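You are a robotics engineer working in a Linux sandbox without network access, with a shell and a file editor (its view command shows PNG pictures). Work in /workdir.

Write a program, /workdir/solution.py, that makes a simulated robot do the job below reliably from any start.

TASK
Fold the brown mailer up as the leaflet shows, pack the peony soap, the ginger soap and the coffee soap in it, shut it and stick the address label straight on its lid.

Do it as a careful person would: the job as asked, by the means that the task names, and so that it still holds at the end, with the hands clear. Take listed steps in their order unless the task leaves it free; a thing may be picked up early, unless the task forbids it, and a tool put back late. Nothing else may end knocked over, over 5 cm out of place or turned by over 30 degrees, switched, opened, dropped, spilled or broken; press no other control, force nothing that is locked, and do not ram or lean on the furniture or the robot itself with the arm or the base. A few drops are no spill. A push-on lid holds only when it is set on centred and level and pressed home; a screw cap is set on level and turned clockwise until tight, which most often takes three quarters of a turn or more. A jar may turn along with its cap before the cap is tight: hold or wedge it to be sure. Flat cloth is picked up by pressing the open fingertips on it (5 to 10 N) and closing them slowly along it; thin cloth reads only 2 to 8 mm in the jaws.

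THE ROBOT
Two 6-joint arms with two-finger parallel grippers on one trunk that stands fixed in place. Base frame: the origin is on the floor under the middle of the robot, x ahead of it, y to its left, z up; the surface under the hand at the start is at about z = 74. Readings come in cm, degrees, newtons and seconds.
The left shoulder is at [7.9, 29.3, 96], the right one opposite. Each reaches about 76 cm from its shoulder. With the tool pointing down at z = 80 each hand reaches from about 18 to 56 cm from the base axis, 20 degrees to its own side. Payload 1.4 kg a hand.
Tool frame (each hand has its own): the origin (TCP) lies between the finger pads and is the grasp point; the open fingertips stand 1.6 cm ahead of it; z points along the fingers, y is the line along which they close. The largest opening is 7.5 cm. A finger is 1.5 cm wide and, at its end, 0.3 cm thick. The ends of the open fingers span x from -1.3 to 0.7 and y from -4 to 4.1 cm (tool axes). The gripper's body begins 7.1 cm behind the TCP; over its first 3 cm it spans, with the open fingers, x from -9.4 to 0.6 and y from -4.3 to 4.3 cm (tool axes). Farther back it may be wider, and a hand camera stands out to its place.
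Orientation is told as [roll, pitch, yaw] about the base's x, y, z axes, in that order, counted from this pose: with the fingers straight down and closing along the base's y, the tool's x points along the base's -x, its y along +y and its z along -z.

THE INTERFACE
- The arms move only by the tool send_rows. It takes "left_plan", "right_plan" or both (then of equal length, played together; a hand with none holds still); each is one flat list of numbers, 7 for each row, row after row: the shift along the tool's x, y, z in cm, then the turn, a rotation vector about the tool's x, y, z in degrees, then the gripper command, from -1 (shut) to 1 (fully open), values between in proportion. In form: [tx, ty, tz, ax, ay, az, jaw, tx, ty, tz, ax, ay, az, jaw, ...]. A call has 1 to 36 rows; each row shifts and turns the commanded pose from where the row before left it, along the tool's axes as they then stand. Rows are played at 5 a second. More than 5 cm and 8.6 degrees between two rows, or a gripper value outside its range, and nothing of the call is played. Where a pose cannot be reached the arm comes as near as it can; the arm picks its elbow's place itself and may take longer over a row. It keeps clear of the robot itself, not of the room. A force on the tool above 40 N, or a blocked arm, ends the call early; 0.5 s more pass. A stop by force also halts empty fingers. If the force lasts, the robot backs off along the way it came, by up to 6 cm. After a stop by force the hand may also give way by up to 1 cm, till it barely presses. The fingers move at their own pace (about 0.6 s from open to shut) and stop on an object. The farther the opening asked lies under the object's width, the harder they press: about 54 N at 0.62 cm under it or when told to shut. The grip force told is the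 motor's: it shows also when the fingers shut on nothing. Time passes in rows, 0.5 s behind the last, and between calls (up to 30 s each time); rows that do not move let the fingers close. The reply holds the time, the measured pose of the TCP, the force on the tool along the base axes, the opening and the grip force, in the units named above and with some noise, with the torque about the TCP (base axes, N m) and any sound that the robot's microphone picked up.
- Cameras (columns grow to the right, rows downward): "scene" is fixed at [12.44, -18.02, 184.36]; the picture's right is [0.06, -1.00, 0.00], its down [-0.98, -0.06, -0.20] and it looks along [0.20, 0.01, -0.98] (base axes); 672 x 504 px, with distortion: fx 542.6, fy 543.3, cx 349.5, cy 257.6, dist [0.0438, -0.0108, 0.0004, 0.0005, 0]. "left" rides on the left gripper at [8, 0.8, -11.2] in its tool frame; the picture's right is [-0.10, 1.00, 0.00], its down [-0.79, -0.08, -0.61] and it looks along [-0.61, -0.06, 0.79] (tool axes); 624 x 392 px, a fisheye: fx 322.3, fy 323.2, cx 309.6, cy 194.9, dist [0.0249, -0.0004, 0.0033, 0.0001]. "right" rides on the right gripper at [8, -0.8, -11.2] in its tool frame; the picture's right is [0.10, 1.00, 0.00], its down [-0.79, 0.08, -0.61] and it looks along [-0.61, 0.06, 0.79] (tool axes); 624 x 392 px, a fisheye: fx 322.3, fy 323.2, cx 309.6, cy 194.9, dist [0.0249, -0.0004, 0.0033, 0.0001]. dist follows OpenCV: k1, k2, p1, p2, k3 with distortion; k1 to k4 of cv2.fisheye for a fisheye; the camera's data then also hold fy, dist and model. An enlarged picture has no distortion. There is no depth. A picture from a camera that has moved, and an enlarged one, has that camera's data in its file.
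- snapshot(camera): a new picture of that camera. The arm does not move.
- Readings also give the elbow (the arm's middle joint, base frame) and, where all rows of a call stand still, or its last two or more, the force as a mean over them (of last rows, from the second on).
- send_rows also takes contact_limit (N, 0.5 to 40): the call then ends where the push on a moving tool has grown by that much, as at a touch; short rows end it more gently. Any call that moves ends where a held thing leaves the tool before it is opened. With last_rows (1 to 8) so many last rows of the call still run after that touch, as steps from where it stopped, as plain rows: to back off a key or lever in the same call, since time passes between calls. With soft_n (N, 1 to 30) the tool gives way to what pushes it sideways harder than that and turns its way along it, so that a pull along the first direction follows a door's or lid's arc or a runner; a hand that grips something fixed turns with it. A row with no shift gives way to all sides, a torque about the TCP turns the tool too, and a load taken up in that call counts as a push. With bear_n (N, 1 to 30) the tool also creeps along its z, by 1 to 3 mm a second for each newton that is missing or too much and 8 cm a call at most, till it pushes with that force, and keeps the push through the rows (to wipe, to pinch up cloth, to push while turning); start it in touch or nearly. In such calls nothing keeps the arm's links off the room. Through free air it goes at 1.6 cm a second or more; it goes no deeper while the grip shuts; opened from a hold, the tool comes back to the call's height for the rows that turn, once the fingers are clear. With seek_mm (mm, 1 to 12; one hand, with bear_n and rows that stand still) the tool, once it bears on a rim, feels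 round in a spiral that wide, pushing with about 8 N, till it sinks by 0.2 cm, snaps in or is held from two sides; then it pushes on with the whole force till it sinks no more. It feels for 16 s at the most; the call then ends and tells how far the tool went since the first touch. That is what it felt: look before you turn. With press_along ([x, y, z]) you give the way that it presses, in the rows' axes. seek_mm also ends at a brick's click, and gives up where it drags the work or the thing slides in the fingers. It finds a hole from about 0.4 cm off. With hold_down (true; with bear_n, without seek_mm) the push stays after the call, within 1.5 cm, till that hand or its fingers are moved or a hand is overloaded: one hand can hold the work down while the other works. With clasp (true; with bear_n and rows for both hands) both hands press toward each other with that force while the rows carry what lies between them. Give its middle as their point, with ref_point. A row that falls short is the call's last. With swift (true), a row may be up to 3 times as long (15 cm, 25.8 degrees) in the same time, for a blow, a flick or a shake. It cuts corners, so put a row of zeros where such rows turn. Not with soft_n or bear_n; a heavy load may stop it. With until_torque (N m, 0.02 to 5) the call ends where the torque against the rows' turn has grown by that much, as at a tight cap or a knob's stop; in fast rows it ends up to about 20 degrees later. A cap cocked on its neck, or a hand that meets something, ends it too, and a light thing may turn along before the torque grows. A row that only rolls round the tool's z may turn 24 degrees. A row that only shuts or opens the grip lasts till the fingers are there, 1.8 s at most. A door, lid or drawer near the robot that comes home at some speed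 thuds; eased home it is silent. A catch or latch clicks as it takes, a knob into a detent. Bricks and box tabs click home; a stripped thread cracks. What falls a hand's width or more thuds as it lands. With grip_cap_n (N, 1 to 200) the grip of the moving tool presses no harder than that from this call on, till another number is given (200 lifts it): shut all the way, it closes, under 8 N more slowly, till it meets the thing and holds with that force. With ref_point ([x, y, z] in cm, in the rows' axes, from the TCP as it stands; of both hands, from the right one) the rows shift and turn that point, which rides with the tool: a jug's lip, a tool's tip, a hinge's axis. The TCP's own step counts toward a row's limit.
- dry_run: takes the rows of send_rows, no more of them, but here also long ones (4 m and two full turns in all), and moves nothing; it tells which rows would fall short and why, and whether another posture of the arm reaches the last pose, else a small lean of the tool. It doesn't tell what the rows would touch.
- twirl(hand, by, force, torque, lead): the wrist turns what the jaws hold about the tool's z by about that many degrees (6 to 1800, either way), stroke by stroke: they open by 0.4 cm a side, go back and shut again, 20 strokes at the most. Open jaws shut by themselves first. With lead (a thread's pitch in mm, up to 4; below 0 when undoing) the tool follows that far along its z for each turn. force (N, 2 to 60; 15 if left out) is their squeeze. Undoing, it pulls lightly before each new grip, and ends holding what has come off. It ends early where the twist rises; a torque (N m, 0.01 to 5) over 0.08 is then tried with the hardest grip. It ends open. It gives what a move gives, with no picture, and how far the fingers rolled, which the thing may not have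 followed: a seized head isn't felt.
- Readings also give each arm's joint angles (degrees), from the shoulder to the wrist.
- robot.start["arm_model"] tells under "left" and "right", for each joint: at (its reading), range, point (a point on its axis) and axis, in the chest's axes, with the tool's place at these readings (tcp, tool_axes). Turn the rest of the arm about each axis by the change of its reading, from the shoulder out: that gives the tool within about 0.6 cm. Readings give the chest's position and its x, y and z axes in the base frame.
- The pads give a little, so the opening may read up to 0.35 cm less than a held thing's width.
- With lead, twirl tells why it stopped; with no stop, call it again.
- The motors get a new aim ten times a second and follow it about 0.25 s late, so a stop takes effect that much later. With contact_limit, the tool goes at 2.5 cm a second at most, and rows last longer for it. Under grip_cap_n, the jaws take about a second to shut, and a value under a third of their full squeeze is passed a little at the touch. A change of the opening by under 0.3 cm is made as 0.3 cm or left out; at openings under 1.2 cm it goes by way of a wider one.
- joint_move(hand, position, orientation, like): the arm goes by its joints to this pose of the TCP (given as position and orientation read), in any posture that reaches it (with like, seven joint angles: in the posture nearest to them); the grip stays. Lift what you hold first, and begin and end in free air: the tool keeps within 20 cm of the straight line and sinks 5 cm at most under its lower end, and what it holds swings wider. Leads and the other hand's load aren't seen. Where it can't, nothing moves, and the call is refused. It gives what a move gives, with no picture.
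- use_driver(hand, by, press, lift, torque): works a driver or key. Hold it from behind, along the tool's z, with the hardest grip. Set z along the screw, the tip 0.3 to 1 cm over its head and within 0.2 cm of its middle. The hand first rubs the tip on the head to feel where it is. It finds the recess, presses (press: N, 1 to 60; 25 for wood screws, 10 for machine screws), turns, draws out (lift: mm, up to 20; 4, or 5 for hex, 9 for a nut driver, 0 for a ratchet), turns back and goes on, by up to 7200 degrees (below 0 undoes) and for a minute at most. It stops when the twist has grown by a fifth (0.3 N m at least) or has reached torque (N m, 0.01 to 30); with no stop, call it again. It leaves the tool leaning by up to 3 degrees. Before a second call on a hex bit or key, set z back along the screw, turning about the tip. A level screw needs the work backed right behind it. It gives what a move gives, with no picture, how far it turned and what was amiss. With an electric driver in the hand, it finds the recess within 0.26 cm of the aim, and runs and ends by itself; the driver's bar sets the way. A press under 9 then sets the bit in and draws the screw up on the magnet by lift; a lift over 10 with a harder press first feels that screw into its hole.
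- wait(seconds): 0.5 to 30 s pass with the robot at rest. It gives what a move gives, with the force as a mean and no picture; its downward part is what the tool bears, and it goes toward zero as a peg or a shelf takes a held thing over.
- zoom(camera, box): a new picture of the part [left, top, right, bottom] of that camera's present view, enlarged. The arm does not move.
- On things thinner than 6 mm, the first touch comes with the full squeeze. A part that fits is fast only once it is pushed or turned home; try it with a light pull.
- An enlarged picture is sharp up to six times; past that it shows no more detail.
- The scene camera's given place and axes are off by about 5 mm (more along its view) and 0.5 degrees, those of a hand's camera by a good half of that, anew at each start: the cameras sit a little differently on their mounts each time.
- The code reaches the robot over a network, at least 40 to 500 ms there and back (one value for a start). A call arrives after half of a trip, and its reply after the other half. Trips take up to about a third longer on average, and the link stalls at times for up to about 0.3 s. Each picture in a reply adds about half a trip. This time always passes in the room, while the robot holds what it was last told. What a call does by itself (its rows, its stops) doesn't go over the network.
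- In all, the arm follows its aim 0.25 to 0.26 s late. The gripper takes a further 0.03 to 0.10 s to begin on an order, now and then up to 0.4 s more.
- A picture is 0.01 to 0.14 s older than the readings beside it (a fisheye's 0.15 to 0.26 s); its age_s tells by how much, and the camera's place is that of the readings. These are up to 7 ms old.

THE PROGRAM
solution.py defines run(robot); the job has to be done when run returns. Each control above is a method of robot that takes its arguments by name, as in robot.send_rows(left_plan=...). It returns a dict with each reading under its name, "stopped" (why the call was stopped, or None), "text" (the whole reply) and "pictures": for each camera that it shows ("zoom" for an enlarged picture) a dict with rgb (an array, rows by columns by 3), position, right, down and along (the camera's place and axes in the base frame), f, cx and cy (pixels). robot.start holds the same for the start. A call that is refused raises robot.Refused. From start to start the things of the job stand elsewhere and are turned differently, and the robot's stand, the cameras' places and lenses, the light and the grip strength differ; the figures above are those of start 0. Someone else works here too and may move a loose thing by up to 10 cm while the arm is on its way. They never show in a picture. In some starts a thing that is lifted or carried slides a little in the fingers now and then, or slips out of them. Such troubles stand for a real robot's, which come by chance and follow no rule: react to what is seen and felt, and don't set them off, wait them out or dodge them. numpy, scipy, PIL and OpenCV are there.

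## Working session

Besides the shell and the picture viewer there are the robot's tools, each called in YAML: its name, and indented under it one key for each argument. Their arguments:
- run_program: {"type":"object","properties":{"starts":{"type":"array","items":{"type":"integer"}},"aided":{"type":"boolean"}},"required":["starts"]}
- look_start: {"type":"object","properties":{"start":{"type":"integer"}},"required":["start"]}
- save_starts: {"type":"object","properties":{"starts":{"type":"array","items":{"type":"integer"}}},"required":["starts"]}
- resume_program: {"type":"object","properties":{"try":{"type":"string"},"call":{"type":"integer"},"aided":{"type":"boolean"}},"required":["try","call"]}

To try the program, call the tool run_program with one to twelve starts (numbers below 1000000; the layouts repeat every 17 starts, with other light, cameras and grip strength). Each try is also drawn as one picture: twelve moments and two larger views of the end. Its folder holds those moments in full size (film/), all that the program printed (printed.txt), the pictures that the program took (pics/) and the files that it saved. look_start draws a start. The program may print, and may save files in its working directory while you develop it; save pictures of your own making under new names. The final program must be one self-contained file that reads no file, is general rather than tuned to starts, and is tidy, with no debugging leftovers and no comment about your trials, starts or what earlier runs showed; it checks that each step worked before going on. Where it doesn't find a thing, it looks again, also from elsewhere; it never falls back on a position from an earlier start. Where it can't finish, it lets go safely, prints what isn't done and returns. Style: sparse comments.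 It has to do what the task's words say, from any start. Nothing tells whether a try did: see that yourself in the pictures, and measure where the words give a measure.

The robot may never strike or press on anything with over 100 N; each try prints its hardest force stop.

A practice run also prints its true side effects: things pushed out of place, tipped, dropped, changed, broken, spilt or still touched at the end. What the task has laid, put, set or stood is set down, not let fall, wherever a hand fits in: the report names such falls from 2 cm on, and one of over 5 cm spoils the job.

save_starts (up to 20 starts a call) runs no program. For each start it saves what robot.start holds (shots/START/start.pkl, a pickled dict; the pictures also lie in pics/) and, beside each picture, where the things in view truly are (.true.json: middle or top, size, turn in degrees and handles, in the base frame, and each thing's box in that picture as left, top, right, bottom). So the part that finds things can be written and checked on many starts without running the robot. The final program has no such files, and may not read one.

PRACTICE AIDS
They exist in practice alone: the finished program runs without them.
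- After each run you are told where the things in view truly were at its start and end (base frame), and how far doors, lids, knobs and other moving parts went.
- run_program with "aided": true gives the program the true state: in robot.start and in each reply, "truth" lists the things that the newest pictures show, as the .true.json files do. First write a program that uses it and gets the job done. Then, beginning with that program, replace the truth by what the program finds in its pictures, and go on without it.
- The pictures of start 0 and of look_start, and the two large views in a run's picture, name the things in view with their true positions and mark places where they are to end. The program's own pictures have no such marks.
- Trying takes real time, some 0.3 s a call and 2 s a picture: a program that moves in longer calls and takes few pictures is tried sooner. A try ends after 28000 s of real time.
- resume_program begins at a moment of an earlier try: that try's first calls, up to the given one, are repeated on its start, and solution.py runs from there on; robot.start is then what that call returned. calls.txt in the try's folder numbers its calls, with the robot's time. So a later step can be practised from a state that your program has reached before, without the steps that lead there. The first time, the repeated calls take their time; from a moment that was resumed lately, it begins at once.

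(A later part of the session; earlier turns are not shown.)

```bash
cd /workdir && cat src/i_move.py src/j_soap.py src/y_main.py
```

```text
PLACES = spots((33, 48, 1.5), (-8, 24, 2), (-25, 25, 5))
BASE_CORNERS = box_corners((-HALF_X, HALF_X), (-HALF_Y, HALF_Y), (0,))


def outline(shape):
    return edge_points(shape)[::5]


class Task:
    """A part of the job. It can be done in several ways; keys are the hand poses that a way depends on."""

    shape, ways, tries, movable = {}, [None], 4, True
    soap = mapped = None

    def ease(self, job, where):
        """For each way and each spot of the mailer, how much there is to spare."""
        room = np.minimum(job.room.clearance(laid_at(where, outline(self.shape))) + 0.5,
                          job.room.inset(laid_at(where, BASE_CORNERS)).min(axis=1))
        return np.minimum([job.ease(self.keys(way), where) for way in self.ways], 6 * room)

    def way(self, job, spot):
        return self.ways[np.argmax(self.ease(job, spot[None])[:, 0])]


def plan(job, tasks):
    """A spot for the mailer for each task, with room to spare and few moves. The first is None if it can stay."""
    here = spot_of(job.place)
    where = np.vstack([here, PLACES])
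    apart = norm((where[:, None] - where) * (1, 1, 0.3))
    moving = np.where(apart > 0, 9 + 0.15 * apart, 0)
    cost, onward = np.zeros(len(where)), []
    for task in tasks[::-1]:
        if task.mapped is None:
            task.mapped = task.ease(job, PLACES).max(axis=0)
        ease = np.r_[task.ease(job, here[None]).max(), task.mapped]
        cost = cost + 0.12 * (EASY - ease) ** 2 + 8 * np.maximum(0, 4 - ease) + 0.02 * norm((where - (39, 1, 0)) * (1, 1, 0.5))
        total = cost + (moving if task.movable else np.where(apart > 0, np.inf, 0))
        cost = total.min(axis=1)
        onward.append(total.argmin(axis=1))
    chosen = [0]
    for step in onward[::-1]:
        chosen.append(step[chosen[-1]])
    return where[chosen[1:]], chosen[1] != 0


def route_to(job, target):
    """Spots along a way for the mailer to a target, round whatever stands on the table."""
    start = spot_of(job.place)
    vias = spots((-9, 9, 3), (-9, 9, 3), (0, 1, 0.125))
    vias = vias * (1, 1, 0) + start + (target - start) * np.column_stack([0.5 + 0 * vias[:, :2], vias[:, 2]])
    s = np.linspace(0, 1, 13)[:, None, None]
    routes = np.swapaxes(np.vstack([start + s * (vias - start), vias + s[1:] * (target - vias)]), 0, 1)
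    spare = np.minimum(job.room.clearance(laid_at(routes, outline(job.angles))),
                       job.room.inset(laid_at(routes, BASE_CORNERS)).min(axis=-1) + 2)
    lacking = np.maximum(0, np.minimum(2.5, np.linspace(spare[0, 0], spare[0, -1], spare.shape[1])) - spare)
    steps = norm(np.diff(routes, axis=1) * (1, 1, 0.35))
    return routes[np.argmin(steps.sum(axis=1) + 0.5 * (steps ** 2).sum(axis=1) + 3 * (lacking ** 2).sum(axis=1))]


def slide_blank(job, route):
    """Slides the blank under two fingertips, as far along a route as they can take it in one stroke."""
    handles = [(0, 14), (0, -14), (1, 8), (1, -8)]
    flat = max(job.angles.values()) < 8
    if flat:
        handles += [(0, 21), (0, -21), (0, 0), (-9, 7), (-9, -7), (9, 12), (9, -12), (18, 7), (18, -7), (18, 0), (26, 0)]
    tips = laid_at(route, [(*handle, CARD) for handle in handles])
    strokes = {}
    for hand in HANDS:
        strokes[hand] = []
        for k in range(len(handles)):
            options = []
            for lean in (10, 19, 30)[:2 + flat]:
                R = tilted(0, lean, -50)
                where = tips[:, k] * (1, 1, 0)
                ease = np.minimum(job.ease([(hand, touch(0.6 * EZ, R, 0))], where), 5 * job.room.inset(where))
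                options.append((np.minimum.accumulate(ease), R))
            strokes[hand].append(max(options, key=lambda option: option[0].clip(0, 8).sum()))

    def reach(pair):
        a, b = pair
        ease = np.minimum(strokes["left"][a][0], strokes["right"][b][0])
        return np.sum(np.minimum.accumulate(np.minimum(ease, 5 * (tips[:, a, 1] - tips[:, b, 1] - 19))) > 5)

    pair = max(np.ndindex(len(handles), len(handles)), key=reach)
    count, pair = reach(pair), dict(zip(HANDS, pair))
    if count < 2:
        raise Failed("the blank lies out of reach")

    def pressing(hand, n, force=(0, 0, 0)):
        return touch(tips[n, pair[hand]], Step(pose(R=strokes[hand][pair[hand]][1])).mirrored(SIDE[hand]).T[:3, :3], 0, force=force)

    job.travel({h: job.local(h, lifted(pressing(h, 0), 9 * EZ, OPEN)) for h in HANDS})
    before = job.place
    if not job.look(*HANDS) or norm(job.place[:3, 3] - before[:3, 3]) > 2:
        return
    tips = apply(job.place @ inv(before), tips[:1]) * np.linspace(1, 0, len(tips))[:, None, None] \
        + tips - tips[:1] * np.linspace(1, 0, len(tips))[:, None, None]
    job.arms.move({h: [lifted(pressing(h, 0), z * EZ) for z in (4, 1.2)] for h in HANDS}, speed=12, rest=1)
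    job.arms.move({h: [pressing(h, 0), pressing(h, 0, -5 * EZ)] for h in HANDS}, speed=4, rest=1)
    held = [apply(inv(job.place) @ job.arms[h].at, (0.3, 0, 1.6)) for h in HANDS]
    marks = np.unique(np.r_[np.arange(0, count, 3), count - 1])
    job.arms.move({h: [pressing(h, b, 2.3 * unit(tips[b, pair[h]] - tips[a, pair[h]]) - 5 * EZ) for a, b in zip(marks, marks[1:])]
                   for h in HANDS}, speed=7, rest=2)
    S(job, 'slid', HANDS)
    ends = [apply(job.arms[h].at, (0.3, 0, 1.6)) for h in HANDS]
    turn = atan2(*(ends[0] - ends[1])[1::-1]) - atan2(*(held[0] - held[1])[1::-1])
    job.track.place = on_table(*(np.mean(ends, axis=0) - rot(EZ, turn) @ np.mean(held, axis=0))[:2], turn)
    job.arms.move({h: [Step(job.arms[h].at, 0), Step(shifted(job.arms[h].at, 3 * EZ), 0),
                       Step(shifted(job.arms[h].at, 10 * EZ), OPEN)] for h in HANDS}, speed=14, rest=2)
    job.track.may_have_moved(1, 4)
    job.look(*HANDS)


def at_side(y, z, tilt, lean, opening, force=(0, 0)):
    """The step with the inner fingertip at a place in the box's cross-section."""
    return touch((0.3 + (lean - 12) / 16, y, z), rot(EX, -tilt) @ tilted(0, lean, 0), opening, -1, (0, *force))


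def astride_side(z, opening, press=0.0):
    """The step with a side wall between the fingers, leant so far that the palm reaches the wall's top."""
    return Step(at_side(10.5 - opening / 2, z, 0, 46, opening).T, opening, -press * EZ, (0.4, 0, -7))


def take_wall(job, hand):
    """Grips a locked side wall. Returns whether it is between the fingers."""
    job.travel({hand: astride_side(9.5, 4.5)})
    job.move({hand: [astride_side(6, 3.5), astride_side(2.6, 2.8)]}, speed=10, rest=1)
    job.arms.grip({hand: 0})
    S(job, 'wall', [hand])
    return job.arms[hand].width > 0.45


def let_go(job, hands, opening=3.5, by=8 * EZ):
    steps = {h: Step(job.at(h), opening) for h in hands}
    job.move({h: [step, step, lifted(step, by)] for h, step in steps.items()}, speed=14)


def oversee(job, moved=(0.6, 2), shapes=()):
    job.travel(both(OVERSEE))
    job.track.may_have_moved(*moved)
    return job.look(*HANDS, shapes=shapes)


def carry_box(job, route):
    """Slides the box along a route by a locked side wall."""
    hand = job.locked[0]
    if take_wall(job, hand):
        grasp = inv(job.place) @ job.arms[hand].at
        job.arms.move({hand: [on_table(*spot) @ grasp for spot in route[6::6]]}, speed=10, spin=20, rest=2)
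        job.track.place = on_table(*spot_of(job.arms[hand].at @ inv(grasp)))
    let_go(job, [hand])
    oversee(job, (1, 3))


SLOTS = {"peony": 5.75, "ginger": 0.0, "coffee": -5.75}
PACKING = [(0, 30), (0.8, 36), (-1.2, 22), (-1.8, 17), (1.5, 42)]
SKEWS = [(0, 0)] + [(a * roll, b * yaw) for roll, yaw in ((10, 14), (13, 22)) for a in (1, -1) for b in (1, -1)]
GATE = vec(-1, 28, 9)


def on_soap(grasp, opening=6.8, up=0.0, back=0.0):
    """The step that has a soap's width between the fingers, in the soap's own frame."""
    offset, lean, turn, roll, yaw = grasp
    R = rot(EZ, turn + yaw) @ rot(EX, roll) @ tilted(0, lean, 0)
    return backed(touch((offset * cos(turn), 0, max(0.6, 0.35 + 3.4 * sin(abs(roll))) + up), R, opening), back)


def soap_ease(job, kind, grasp, where):
    """How much there is to spare in taking or leaving a soap at each of some spots."""
    blocks = [soap_block(spot) for other, spot in job.soaps.items() if other != kind]
    keys = [("left", step) for step in (on_soap(grasp), on_soap(grasp, 6.8, 2.5, 4), on_soap(grasp, 5, 8))]
    return job.ease(keys, where, blocks + box_blocks(job.place) * bool(job.locked))


def best_grasp(job, kind, grasps):
    """The plainest of some grasps that goes well for a soap where it lies, and how well."""
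    eases = [soap_ease(job, kind, grasp, job.soaps[kind][None])[0] - 0.3 * abs(grasp[3]) for grasp in grasps]
    return grasps[np.argmax(eases)], max(eases)


def packing_grasps():
    return [(offset, lean, turn, 0, 0) for offset, lean in PACKING for turn in (0, 180)]


def round_the_lid(job, step):
    """The way between the gate beside the box and a step over the table, for a hand that must pass the upright lid."""
    high = lifted(step, EZ * max(0, 10.5 - step.T[2, 3]))
    return [lifted(high, EY * max(0, GATE[1] - high.T[1, 3])), high]


def go_left(job, step):
    """Takes the left hand to a step given in the base frame."""
    goal = job.local("left", step)
    if job.locked:
        here = Step(job.at("left"), OPEN)
        near = norm(here.T[:2, 3] - goal.T[:2, 3]) < 6 and gap(here.T, goal.T)[1] < 30
        job.move({"left": ([] if near else round_the_lid(job, here)[::-1] + round_the_lid(job, goal)) + [goal]}, rest=3)
    else:
        job.travel({"left": goal}, 7.5)


def search_soap(job, kind):
    """Looks for a soap all over the table. Returns whether it was found."""
    job.soaps.pop(kind, None)
    job.rest("right")
    for step in SURVEY[1:] + SURVEY[:1]:
        go_left(job, step)
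        sight_soaps(job, [job.picture("left")], [other for other in SOAPS if other not in job.packed])
        if kind in job.soaps:
            return True
    return False


def take_soap(job, kind, grasps):
    """Picks a soap up. Returns the grasp, or None if the soap is to be tried anew."""
    grasp = best_grasp(job, kind, grasps)[0]
    spot = job.soaps[kind]
    go_left(job, on_soap(grasp, OPEN, 2.5, 5).placed(on_table(*spot)))
    view = job.picture("left")
    found = find_soaps(view, view.without(job.place, job.angles), spots_round(spot, 13.2, 1.2, 90, 15))
    if kind not in found:
        if not search_soap(job, kind):
            raise Failed(f"the {kind} soap was not found")
        return None
    change = found[kind][1] - spot
    change[2] = wrap(change[2], 180)
    job.soaps[kind] = spot = spot + change
    S(job, f'{kind} {grasp} {change} {found[kind][0]:.2f}', [])
    if norm(change[:2]) > 2.5 or abs(change[2]) > 15:
        return None
    frame = on_table(*spot)
    job.arms.move({"left": on_soap(grasp, up=2.2)}, frame, speed=10, rest=1)
    job.arms.settle("left")
    job.arms.move({"left": on_soap(grasp)}, frame, speed=6, rest=1)
    job.arms.grip({"left": 0}, grip_cap_n=30)
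    S(job, 'soap', ['left'])
    if holds_soap(job):
        return grasp
    job.arms.move({"left": [on_soap(grasp, OPEN)] * 3 + [on_soap(grasp, OPEN, 6)]}, frame, speed=10, grip_cap_n=200)


def holds_soap(job):
    return 3.9 < job.arms["left"].width < 5.9


def move_soap(job, kind, busy):
    """Lays a soap where it is out of the way and easy to pack from."""
    grasps = [(0, lean, turn, *skew) for skew in SKEWS for lean in (15, 28, 4, 41) for turn in (0, 180)]
    grasp = take_soap(job, kind, grasps)
    if not grasp:
        return
    start, room = job.soaps[kind], job.room
    where = spots((room.front + 4, 64, 2), (14, room.left - 3, 2), (-60, 60, 15))
    where[:, 2] += grasp[2]
    rim = laid_at(where, border(SOAP, 0, 1).reshape(-1, 3))
    taken = np.vstack([busy, apply(job.place, edge_points(job.angles))])
    spare = np.min([spatial.KDTree(taken[:, :2]).query(rim[..., :2])[0].min(axis=1) - 1, room.inset(rim).min(axis=1) + 0.5,
                    room.clearance(rim, [soap_block(spot) for other, spot in job.soaps.items() if other != kind])], axis=0)
    score = np.minimum(5 * spare, soap_ease(job, kind, grasp, where))
    score = np.minimum(score, np.max([soap_ease(job, kind, g, where) for g in packing_grasps()], axis=0))
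    spot = where[np.argmax(score - 0.06 * norm(where[:, :2] - start[:2]) - 0.02 * np.abs(wrap(where[:, 2], 180)))]
    up = 8.5 if max(job.angles.values()) > 8 else 3
    job.arms.move({"left": [on_soap(grasp, 0, up).placed(on_table(*s)) for s in (start, spot)]}, speed=14, rest=1)
    job.arms.move({"left": [on_soap(grasp, 0, z) for z in (1, -0.25)]}, on_table(*spot), speed=7, rest=1)
    kept = holds_soap(job)
    S(job, f'laid {spot} {score.max():.0f}', ['left'])
    job.arms.move({"left": [on_soap(grasp)] * 3 + [on_soap(grasp, up=6)]}, on_table(*spot), speed=12, grip_cap_n=200)
    job.soaps[kind] = spot
    if not kept and not search_soap(job, kind):
        raise Failed(f"the {kind} soap slipped and was not found")


def busy_points(job, tasks, places, route):
    """Low points of the mailer and the hands in the work to come."""
    points = [laid_at(route, edge_points(job.angles)[::2]).reshape(-1, 3)]
    if job.locked:
        points.append(laid_at(route, apply(astride_side(2, 3).T, hand_points("left", 3))).reshape(-1, 3))
    for task, spot in zip(tasks, places):
        points.append(laid_at(spot, edge_points(task.shape)))
        for hand, step in task.keys(task.way(job, spot)):
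            points.append(laid_at(spot, apply(step.mirrored(SIDE[hand]).T, hand_points(hand, step.opening))))
    points = np.vstack(points)
    return points[points[:, 2] < TABLE + SOAP[2] + 1]


def make_room(job, tasks):
    """Moves soaps and the mailer till the first of the tasks can be done."""
    for _ in range(16):
        places, moving = plan(job, tasks)
        route = route_to(job, places[0]) if moving else places[:1]
        now, ahead = (busy_points(job, tasks[:n], places, route) for n in (1, len(tasks)))
        busy = now if max(job.angles.values()) > 8 else ahead
        awkward = [kind for kind, spot in job.soaps.items() if job.shifts.count(kind) < 3
                   and (soap_block(spot).distance(busy).min(initial=9) < 1.2
                        or (busy is ahead or tasks[0].soap == kind) and best_grasp(job, kind, packing_grasps())[1] < 4)]
        S(job, f'plan {np.unique(places, axis=0).round(1).tolist() if moving else ""} {awkward}', [])
        if awkward:
            job.rest("right")
            kind = max(awkward, key=lambda kind: job.soaps[kind][0])
            before = job.soaps[kind]
            move_soap(job, kind, ahead)
            job.shifts += [kind] * int(norm(job.soaps[kind][:2] - before[:2]) > 0)
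        elif moving:
            (carry_box if job.locked else slide_blank)(job, route)
        else:
            return
    raise Failed("no room could be made for the work")


def count_bands(job, view):
    """How many soaps' paper bands the picture shows inside the box."""
    rgb = cv2.GaussianBlur(view.camera.rgb.astype(np.float32), (0, 0), 1.5) + 15
    cells = spots((-5.4, 5.4, 0.3), (-9.6, 9.6, 0.3), (CARD + SOAP[2], CARD + SOAP[2], 1))
    return np.nansum(view.values(np.log(rgb[..., 0] / rgb[..., 1]), apply(job.place, cells)) < 0.14) * 0.09


def in_slot(kind, grasp, opening=0.0, up=0.0):
    """The step that has a soap in its place in the box; the outer ones go in tilted, to keep the finger off the wall."""
    y = SLOTS[kind]
    tilt = 10 * np.sign(y)
    frame = pose((0.8, y, CARD + SOAP[1] / 2 * sin(abs(tilt)) + up), rot(EX, tilt))
    return on_soap((*grasp[:2], 0, 0, 0), opening).placed(frame)


BOX = {"front": 90, "back": 90, **{h + part: 90 for h in HANDS for part in (" outer", " top", " inner", " front ear", " back ear")}}


class Pack(Task):
    shape, tries = BOX, 7

    def __init__(self, kind):
        self.soap, self.trouble = kind, f"the {kind} soap is not packed"

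    def keys(self, way):
        return [("left", in_slot(self.soap, grasp, 5.3, up)) for grasp in PACKING[:3] for up in (0, 8)]

    def done(self, job):
        return self.soap in job.packed

    def attempt(self, job, way):
        kind = self.soap
        job.travel({"right": OVERSEE})
        grasp = take_soap(job, kind, packing_grasps())
        if not grasp:
            return
        over = in_slot(kind, grasp, up=7.6)
        gate = lifted(in_slot("ginger", grasp), GATE - EZ)
        job.move({"left": round_the_lid(job, Step(job.at("left"), 0))[::-1] + [gate, lifted(over, 0.5 * EZ)]}, speed=16, rest=2)
        job.look("right")
        if holds_soap(job):
            job.move({"left": [over, in_slot(kind, grasp, up=2.6)]}, speed=8, rest=1)
            job.arms.settle("left")
            job.move({"left": in_slot(kind, grasp, up=-0.2)}, speed=5, rest=1)
        S(job, 'slot', ['left'])
        kept = holds_soap(job)
        free = Step(job.step("left").T, 5.4)
        job.move({"left": [free] * 3 + [lifted(free, 2.2 * EZ), lifted(over, EZ, 5.4)]}, speed=10, grip_cap_n=200)
        job.travel({"left": touch((-2, 2, 11), tilted(0, 26, 0), OPEN)})
        job.look("left")
        S(job, f'bands {count_bands(job, job.views[0]):.0f}', [])
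        if kept or not search_soap(job, kind):
            job.packed.append(kind)
            job.soaps.pop(kind, None)


def all_tasks():
    tasks = [pry_front()] + [pry(side) for side in HANDS for pry in (pry_back_ear, pry_side)] + [stand_front()]
    tasks += [TurnInFrontEar(side) for side in HANDS] + [stand_back_ear(side) for side in HANDS]
    return tasks + [FirstSide(), SecondSide()] + [Pack(kind) for kind in SOAPS] + [Shut(), Label()]


def work(job, tasks):
    """Tries the first task that isn't done, till none is left."""
    while todo := [task for task in tasks if not task.done(job)]:
        task = todo[0]
        if task.tries == 0:
            raise Failed(task.trouble)
        task.tries -= 1
        make_room(job, todo)
        way = task.way(job, spot_of(job.place))
        S(job, f'* {task.trouble} way {[w is way for w in task.ways].index(True)} ease {task.ease(job, spot_of(job.place)[None]).max():.0f} at {spot_of(job.place)}', [])
        task.attempt(job, way)
        ckpt(job, tasks, task)
```

```bash
cd /workdir && cat src/k_fold.py
```

```text
CREASE_LENGTH = {"front": 21, "back": 21, "lid": 19.5, "tuck": 18.4, "side": 11.6, "wing": 10.5, "ear": 6.25}


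def set_by(angle):
    """The angle to which a crease springs back after being bent so far."""
    return max(0.0, 0.6 * (angle - 15))


def resistance(kind, angle, rest):
    """The torque (N cm) that holds a crease at an angle, given the angle at which it rests."""
    peak = max(angle, max(rest, 0) / 0.6 + 15)
    share = max(0.0, angle - set_by(peak)) / (peak - set_by(peak))
    return CREASE_LENGTH[kind] * np.interp(peak, (30, 55), (3.2, 1.7)) * share


def pushing(frame, edge, outward, R, finger, depth, force=0.0, away=None, opening=5.0):
    """The step in which a finger lies against the outer face of a panel, depth inside a point of its edge.

    While the panel is still low the finger also bears on that edge, to carry it by friction.
    """
    edge = apply(frame, (*edge, CARD / 2))
    along, push = frame[:3, :3] @ vec(*outward, 0), frame[:3, 2]
    slant = min(0, wrap(atan2(R[:, 2] @ push, -R[:, 2] @ along) - 60) + 60)
    down, side = push * sin(slant) - along * cos(slant), push * cos(slant) + along * sin(slant)
    away = max(-1.0, slant / 35) if away is None else away
    tip = edge + min(depth, (edge[2] - 0.6) / max(0.1, -down[2]) if slant else depth) * down - (0.25 + away) * side
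    return touch(tip, R, opening, finger, force * push - along * (force > 0) * np.interp(slant, (-35, -10), (2.5 + 0.5 * force, 0)))


def land(job, steps):
    """Brings hands down gently until they press as their steps say."""
    job.move({h: [lifted(s, 1.5 * EZ), lifted(s, 0.8 * EZ)] for h, s in steps.items()}, speed=8, rest=1)
    job.arms.settle(*steps)
    job.move({h: [lifted(s, z * EZ) for z in (0.4, 0.1, -0.2)] + [lifted(s, 0).toward(s, x) for x in (0.3, 0.6, 1)]
              for h, s in steps.items()})


def stand_back(job):
    job.travel(both(PARK))


class Pry(Task):
    """Clamps a flap between a fingertip in its crease and one beyond its edge and rolls it up, till it stays up enough.

    A way is the hand, a point of the crease, the direction of the flap and the hand's posture.
    """

    tries = 7

    def __init__(self, name, kind, length, angle, enough, ways):
        self.name, self.kind, self.length, self.angle, self.enough, self.ways = name, kind, length, angle, enough, ways
        self.trouble = f"the {name} flap would not lift"
        self.clamp = max(13, 1.9 * resistance(kind, 15, 0) / length)

    def rolled(self, way, angle, opening, press=0.0, offset=(0, 0)):
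        _, hinge, outward, R = way
        outward = vec(*outward, 0)
        tip = vec(*hinge, CARD) + offset[0] * outward + offset[1] * EZ
        return touch(tip, rot(np.cross(outward, EZ), angle - 2) @ R, opening, -np.sign(R[:, 1] @ outward), -press * EZ)

    def down(self, way):
        return self.rolled(way, -0.3, min(OPEN, self.length + 1.2), offset=(-0.35, 0))

    def keys(self, way):
        return [(way[0], step) for step in (self.down(way), lifted(self.down(way), 7 * EZ), self.rolled(way, self.angle, self.length))]

    def done(self, job):
        return job.angles[self.name] > self.enough

    def attempt(self, job, way):
        hand, rest, down = way[0], job.angles[self.name], self.down(way)

        def clamped(angle):
            step = self.rolled(way, angle, self.length - 0.3, 0.9 * self.clamp)
            step.opening -= 0.3 + min(angle / 10, 1)
            return step

        job.rest(OTHER[hand])
        job.travel({hand: lifted(down, (2.5 + self.length * sin(rest)) * EZ)})
        if not job.look(hand) or norm(job.step(hand).T[:2, 3] - down.T[:2, 3]) > 2:
            return
        turns = [a for a in (0, 0, 1, 2, 4, 7, *sweep(10, self.angle, 5)) if a < 25 or job.margin(hand, clamped(a)) > 2]
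        land(job, {hand: Step(down.T, down.opening, (0, 0, -12))})
        job.move({hand: Step(down.T, self.length - 0.4, (0, 0, -12))}, rest=5, grip_cap_n=20)
        S(job, 'clamp', [hand])
        job.move({hand: [clamped(a) for a in turns]}, grip_cap_n=self.clamp)
        S(job, 'rolled', [hand])
        if self.kind == "front" and rest < 8:
            loose = [self.rolled(way, a, OPEN, 0.9 * self.clamp) for a in (turns[-1], turns[-1], 3)]
            job.move({hand: loose + [clamped(a) for a in (3, 3, 3, *turns[4:])]})
        job.move({hand: [self.rolled(way, turns[-1], OPEN, offset=(0, 0.3)), self.rolled(way, 27, OPEN, offset=(0, 2)),
                         lifted(down, 7 * EZ, OPEN)]}, rest=2, grip_cap_n=200)
        job.track.may_have_moved(0.4, 1.5)
        job.measure(hand, self.name, np.arange(0, 46, 3))


def pry_front():
    ways = [(hand, (-HALF_X, y), (-1, 0), tilted(-90, lean, -90)) for hand in HANDS for y in (6, -3.5) for lean in (12, 20, 27)]
    return Pry("front", "front", WALL, 48, 17, ways)


def sideways(side, x, y, leans):
    return [(hand, (x, sign * y), (0, sign), tilted(0, lean, 0)) for hand, sign in ((side, 1), (OTHER[side], -1)) for lean in leans]


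def pry_side(side):
    return Pry(side + " inner", "side", INNER_END - INNER_Y, 60, 18, sideways(side, 0, INNER_Y, (10, 18, 26)))


def pry_back_ear(side):
    return Pry(side + " back ear", "ear", EAR_END - EAR_Y, 55, 14, sideways(side, 8.6, EAR_Y, (15, 22, 28)))


class PushOver(Task):
    """Folds a raised flap right over with one finger, so that it springs back to upright, while the other hand holds the base.

    A way is the hand, its posture and the other hand's step.
    """

    def __init__(self, name, kind, edge, outward, angle, depth, enough, ways):
        self.name, self.kind, self.edge, self.outward, self.angle, self.depth = name, kind, edge, outward, angle, depth
        self.enough, self.ways, self.trouble = enough, ways, f"the {name} would not stand up"

    def step(self, way, angle, force=0.0, away=None):
        hand, R, _ = way
        name = own(hand, self.name)
        return pushing(fold({name: angle})[name], self.edge, self.outward, R, np.sign(R[:, 1] @ vec(*self.outward, 0)),
                       self.depth, force, away)

    def keys(self, way):
        steps = [lifted(self.step(way, 20), 6 * EZ)] + [self.step(way, a) for a in (20, 90, self.angle)]
        return [(way[0], step) for step in steps] + [(OTHER[way[0]], lifted(way[2], z * EZ)) for z in (0, 8)]

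    def done(self, job):
        return job.angles[self.name] > self.enough

    def attempt(self, job, way):
        hand, _, hold = way
        rest, end = job.angles[self.name], self.angle
        lever = np.subtract(self.edge, PANELS[own(hand, self.name)][1]) @ self.outward - self.depth

        def bracing(push):
            brace = hold.placed(np.eye(4))
            brace.load[:2] -= 0.8 * push.load[:2] * (1, -1)
            return brace

        stand_back(job)
        job.travel({OTHER[hand]: lifted(hold, 3 * EZ)})
        if not job.look(*HANDS):
            return
        land(job, {OTHER[hand]: hold})
        start = self.step(way, rest, away=0.8)
        job.travel({hand: lifted(start, 4 * EZ)})
        job.move({hand: lifted(start, 0.2 * EZ)}, speed=8, rest=1)
        job.arms.settle(hand)
        arc = [self.step(way, a, 0.1 + resistance(self.kind, a, rest) / np.interp(a, (65, 120), (lever + self.depth, lever)))
               for a in (rest, rest, *sweep(rest, max(rest, 60), 5), *sweep(max(rest, 60) + 10, end))]
        job.move({hand: arc, OTHER[hand]: [bracing(step) for step in arc]}, speed=8, rest=1)
        S(job, 'over', [hand])
        job.move({hand: [self.step(way, end + 4, x * resistance(self.kind, end, rest) / lever) for x in (1.8, 2.6, 3.3)]}, rest=1)
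        back = [self.step(way, a, resistance(self.kind, a, set_by(end)) / lever, 0.0) for a in sweep(end, set_by(end), 15)]
        clear = self.step(way, set_by(end) - 8, away=1.0)
        job.move({hand: back + [clear, lifted(clear, 5 * EZ)]}, speed=12)
        stand_back(job)
        job.track.may_have_moved(0.5, 2)
        ears = [h + " front ear" for h in HANDS if self.name == "front"]
        job.look(*HANDS, shapes=[{self.name: a, **dict.fromkeys(ears, np.interp(a, (65, 90), (0, -45)))} for a in np.arange(0, 100, 4)])


def on_base(x, lean, opening):
    return touch((x, 5.5, CARD), tilted(0, lean, 0), opening, force=(0, 0, -22))


def stand_front():
    ways = [(hand, rot(EY, -lean) @ tilted(-90, 27, -90), on_base(3.8, holder, OPEN))
            for holder in (5, 14) for hand in HANDS for lean in (23, 30)]
    return PushOver("front", "front", (-HALF_X - WALL, 6.5), (-1, 0), 170, 1.8, 72, ways)


def stand_back_ear(side):
    ways = [(side, rot(EY, -lean) @ tilted(0, 30, -50), on_base(1, holder, 5)) for lean in (0, 8, 15) for holder in (5, 14)]
    return PushOver(side + " back ear", "ear", (8.7, EAR_END), (0, 1), 168, 1.6, 78, ways)


def on_front(angle, y, height, force=(0, 0, 0), opening=0.0, lean=20):
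    """The step that has the front wall between the fingertips, at a height along the wall."""
    wall = fold({"front": angle})["front"]
    return touch(apply(wall, (-HALF_X - height, y, CARD / 2)), rot(EY, angle - 90) @ tilted(-90, lean, -90), opening, force=force)


def behind_front_ear(angle, force=0.0, away=0.0):
    ear = fold({"front": 88, "left front ear": angle})["left front ear"]
    behind = np.interp(angle, (-45, 0, 40, 90), (3.0, 2.4, 1.7, 0.45)) + away
    return touch(apply(ear, (-HALF_X - 3.8, EAR_Y + 3.4, CARD / 2 - behind)), tilted(0, 12, -90), 0, force=force * ear[:3, 2])


class TurnInFrontEar(Task):
    """Swings an ear of the standing front wall inward, while the other hand holds that wall."""

    def __init__(self, side):
        self.hand, self.name, self.trouble = side, side + " front ear", f"the {side} front ear would not stay in"

    def keys(self, way):
        ear = [lifted(behind_front_ear(-45), 7 * EZ)] + [behind_front_ear(a) for a in (-45, 60, 172)]
        return [(self.hand, step) for step in ear] + [(OTHER[self.hand], on_front(88, 5.5, z)) for z in (4.3, 9)]

    def done(self, job):
        return job.angles[self.name] > 78

    def attempt(self, job, way):
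        hand, holder = self.hand, OTHER[self.hand]
        wall, rest = job.angles["front"], job.angles[self.name]
        stand_back(job)
        job.travel({holder: on_front(wall, 5.5, 9, opening=3)})
        job.move({holder: on_front(wall, 5.5, 4.3, opening=3)}, speed=10, rest=1)
        job.arms.grip({holder: 0})
        job.move({holder: on_front(88, 5.5, 4.3, (0, 0, -10))}, speed=5, rest=1)
        start = behind_front_ear(rest, away=1.0)
        job.travel({hand: lifted(start, 5 * EZ)})
        job.move({hand: start}, speed=10, rest=1)
        job.move({hand: [behind_front_ear(a, resistance("ear", a, rest) / 3.0) for a in sweep(rest, 172)]}, speed=8, rest=1)
        S(job, 'over')
        back = [behind_front_ear(a, resistance("ear", a, 93) / 3.4) for a in sweep(170, 93, 15)]
        clear = behind_front_ear(85, away=0.8)
        job.move({hand: back + [clear, lifted(clear, 5 * EZ)]}, speed=12)
        job.move({holder: [on_front(wall, 5.5, 4.3), on_front(wall, 5.5, 4.3, opening=3), on_front(wall, 5.5, 9, opening=3)]}, speed=12)
        stand_back(job)
        job.track.may_have_moved(0.5, 2)
        job.look(*HANDS, shapes=[{self.name: a} for a in np.arange(-52, 100, 6)])


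def on_back_ear(stage, angle, opening=0.0, press=0.0):
    """The step that has a standing back ear between the fingers: taken at one angle of the back wall, turned to another."""
    _, start, _, lean = stage
    R = tilted(0, lean, 0)
    middle = apply(fold({"back": start, "left back ear": 90})["left back ear"], (HALF_X + 3.3, EAR_Y + 2.8, CARD / 2))
    hinge = vec(HALF_X, EAR_Y, CARD / 2)
    T = turn_about(hinge, -EY, angle - start) @ touch(middle - 0.5 * R[:, 2], R).T
    torque = resistance("back", angle, 0) if press else 0
    return Step(T, opening, -press * EZ, apply(inv(T), hinge), -torque * EY)


def stages_of(way, rest):
    """Hand, first and last angle and lean for each stage of raising the back wall."""
    hands, shares, leans = zip(*way)
    angles = rest + (87 - rest) * vec(0, *shares)
    return list(zip(hands, angles, angles[1:], leans))


def raise_back(job, stages):
    """Lifts the back wall by its ears, hand over hand. The last hand goes on holding it, and with it the blank."""
    job.travel({stage[0]: lifted(on_back_ear(stage, stage[1], 3.5), 5 * EZ) for stage in stages[:2]})
    for before, stage in zip([None] + stages, stages):
        hand, start, end, _ = stage
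        job.move({hand: [lifted(on_back_ear(stage, start, 3.5), 5 * EZ), on_back_ear(stage, start, 3.5)]}, speed=12, rest=1)
        job.arms.settle(hand)
        job.arms.grip({hand: 0})
        if before:
            free = on_back_ear(before, start, 3.5)
            job.move({hand: [on_back_ear(stage, start, press=17)] * 3, OTHER[hand]: [free, free, free, backed(free, 5)]}, speed=12)
        job.move({hand: [on_back_ear(stage, a, press=17) for a in (start, *sweep(start, end, 6))]}, rest=1)
        S(job, 'raised', [hand])


def roll_side(job, hand):
    """Carries a side wall up, rolls its inner wall over the ears and presses on the top till the tabs click."""
    low = min(2.0, 0.3 + 3.3 * sin(job.angles[hand + " inner"]))
    start = at_side(25.1, low, 45, 12, 0)
    job.travel({hand: lifted(start, 0.7 * EY + 5 * EZ)})
    job.move({hand: [lifted(start, 0.7 * EY + 2 * EZ), start]}, speed=8, rest=1)
    job.arms.settle(hand)
    job.move({hand: [at_side(23.2, low, 45, 12, 0), at_side(19.9, 1.7, 45, 12, 0)]}, speed=6, rest=1)
    arc = []
    for a in sweep(14, 104, 6):
        reach = np.interp(a, (14, 50, 104), (9.2, 8.9, 8.3))
        lean, opening = np.interp(a, (14, 85), (12, 38)), np.interp(a, (35, 75), (0, 4.5))
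        arc.append(at_side(HALF_Y + reach * cos(a), 0.14 + reach * sin(a), 45, lean, opening,
                           resistance("side", a - 8, 0) / 10 * vec(-sin(a), cos(a))))
    job.move({hand: arc}, speed=8, rest=1)
    S(job, 'arc', [hand], -1)
    job.move({hand: [at_side(6.9, 8.0, 35, 39, 4.9, (-2, -3)), at_side(6.2, 6.1, 15, 41, 5.0, (-2, -4)),
                     at_side(6.7, 4.3, 5, 44, 4.4, (-2, -3))]}, speed=5, rest=1)
    S(job, 'roll', [hand], -1)
    job.arms.sounds = ""
    job.move({hand: [at_side(8.0, 3.2, 0, 46, 3.0, (-2, -3)), astride_side(2.6, 1.5, 1), astride_side(2.0, 1.3, 5)]}, speed=5)
    S(job, 'roll', [hand], -1)


def lock_side(job, hand):
    """Sets the inner wall's tabs over their slots, without pinching, and presses on the top till they click."""
    for opening, press in ((1.0, 29), (1.05, 30), (0.97, 31), (1.0, 32), (1.09, 32)):
        job.move({hand: [astride_side(1.7, 1.4, 8)] * 2 + [astride_side(1.7, opening, x) for x in (8, 8, 8, 14, 20, 25, press)]}, rest=2)
        S(job, 'press', [hand], -1)
        job.move({hand: [astride_side(1.7, 1.35, x) for x in (press, press, press, 20, 8)]})
        S(job, 'release', [hand], -1)
        if job.arms.sounds.count("click") >= 2:
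            job.locked.append(hand)
            job.track.expect({name: 90 for name in BOX if name.startswith(hand)}, 0.3)
            job.track.expect({"front": 89.5, "back": 89.5}, 1)
            break
    job.move({hand: astride_side(1.7, 1.35, 3)}, rest=1)


def side_keys(hand):
    return [(hand, step) for step in (at_side(25.8, 8, 45, 12, 0), at_side(25.8, 2, 45, 12, 0), at_side(25.1, 1.2, 45, 12, 0),
                                      at_side(8.8, 8.2, 45, 38, 4.5), at_side(6.2, 6.1, 15, 41, 5), astride_side(1.7, 1.3),
                                      astride_side(9.5, 3.5))]


def side_shapes(job, hand):
    """The shapes that a side wall may have sprung back to."""
    if hand in job.locked:
        return ()
    return [{hand + " outer": outer, hand + " top": top, hand + " inner": inner}
            for outer in (0, 20, 35, 50, 65) for top in (0, 25, 50) for inner in (20, 45)]


class FirstSide(Task):
    """Raises the back wall and locks the left side over the ears."""

    trouble, tries = "the left side did not lock", 3
    ways = [[("right", 1 / 3, lean), ("left", 2 / 3, 3), ("right", 1, 3)] for lean in (3, 9)]
    ways += [[("left", 0.55, first), ("right", 1, second)] for first in (-12, -5) for second in (0, 6)]

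    def keys(self, way):
        return side_keys("left") + [(stage[0], step) for stage in stages_of(way, 0) for step in (
            lifted(on_back_ear(stage, stage[1], 3.5), 5 * EZ), on_back_ear(stage, stage[1]), on_back_ear(stage, stage[2]))]

    def done(self, job):
        return "left" in job.locked

    def attempt(self, job, way):
        stand_back(job)
        raise_back(job, stages_of(way, job.angles["back"]))
        job.travel({"left": lifted(OVERSEE, vec(2, 2, -1), 0)})
        job.track.may_have_moved(0.4, 1.5)
        job.track.expect({"back": 87}, 5)
        if job.measure("left", "back", np.arange(0, 92, 7)) > 74:
            roll_side(job, "left")
            lock_side(job, "left")
        let_go(job, ["right"], by=vec(-4, 0, 7))
        let_go(job, ["left"])
        if not self.done(job):
            oversee(job, shapes=[{"back": a} for a in np.arange(0, 92, 5)])
        oversee(job, shapes=side_shapes(job, "left"))


class SecondSide(Task):
    """Locks the right side, while the left hand holds the box by its finished wall."""

    trouble, tries = "the right side did not lock", 3
    shape = {name: angle for name, angle in BOX.items() if name not in ("right outer", "right top", "right inner")}

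    def keys(self, way):
        return side_keys("right") + [("left", astride_side(z, 3)) for z in (1.7, 9.5)]

    def done(self, job):
        return "right" in job.locked

    def attempt(self, job, way):
        job.travel({"right": OVERSEE})
        if take_wall(job, "left"):
            job.move({"left": Step(job.at("left"), 0, -12 * EZ, (0.4, 0, -4))}, rest=2)
            job.track.may_have_moved(0.4, 1.5)
            job.look("right")
            roll_side(job, "right")
            lock_side(job, "right")
        let_go(job, HANDS)
        oversee(job, shapes=side_shapes(job, "right"))
```

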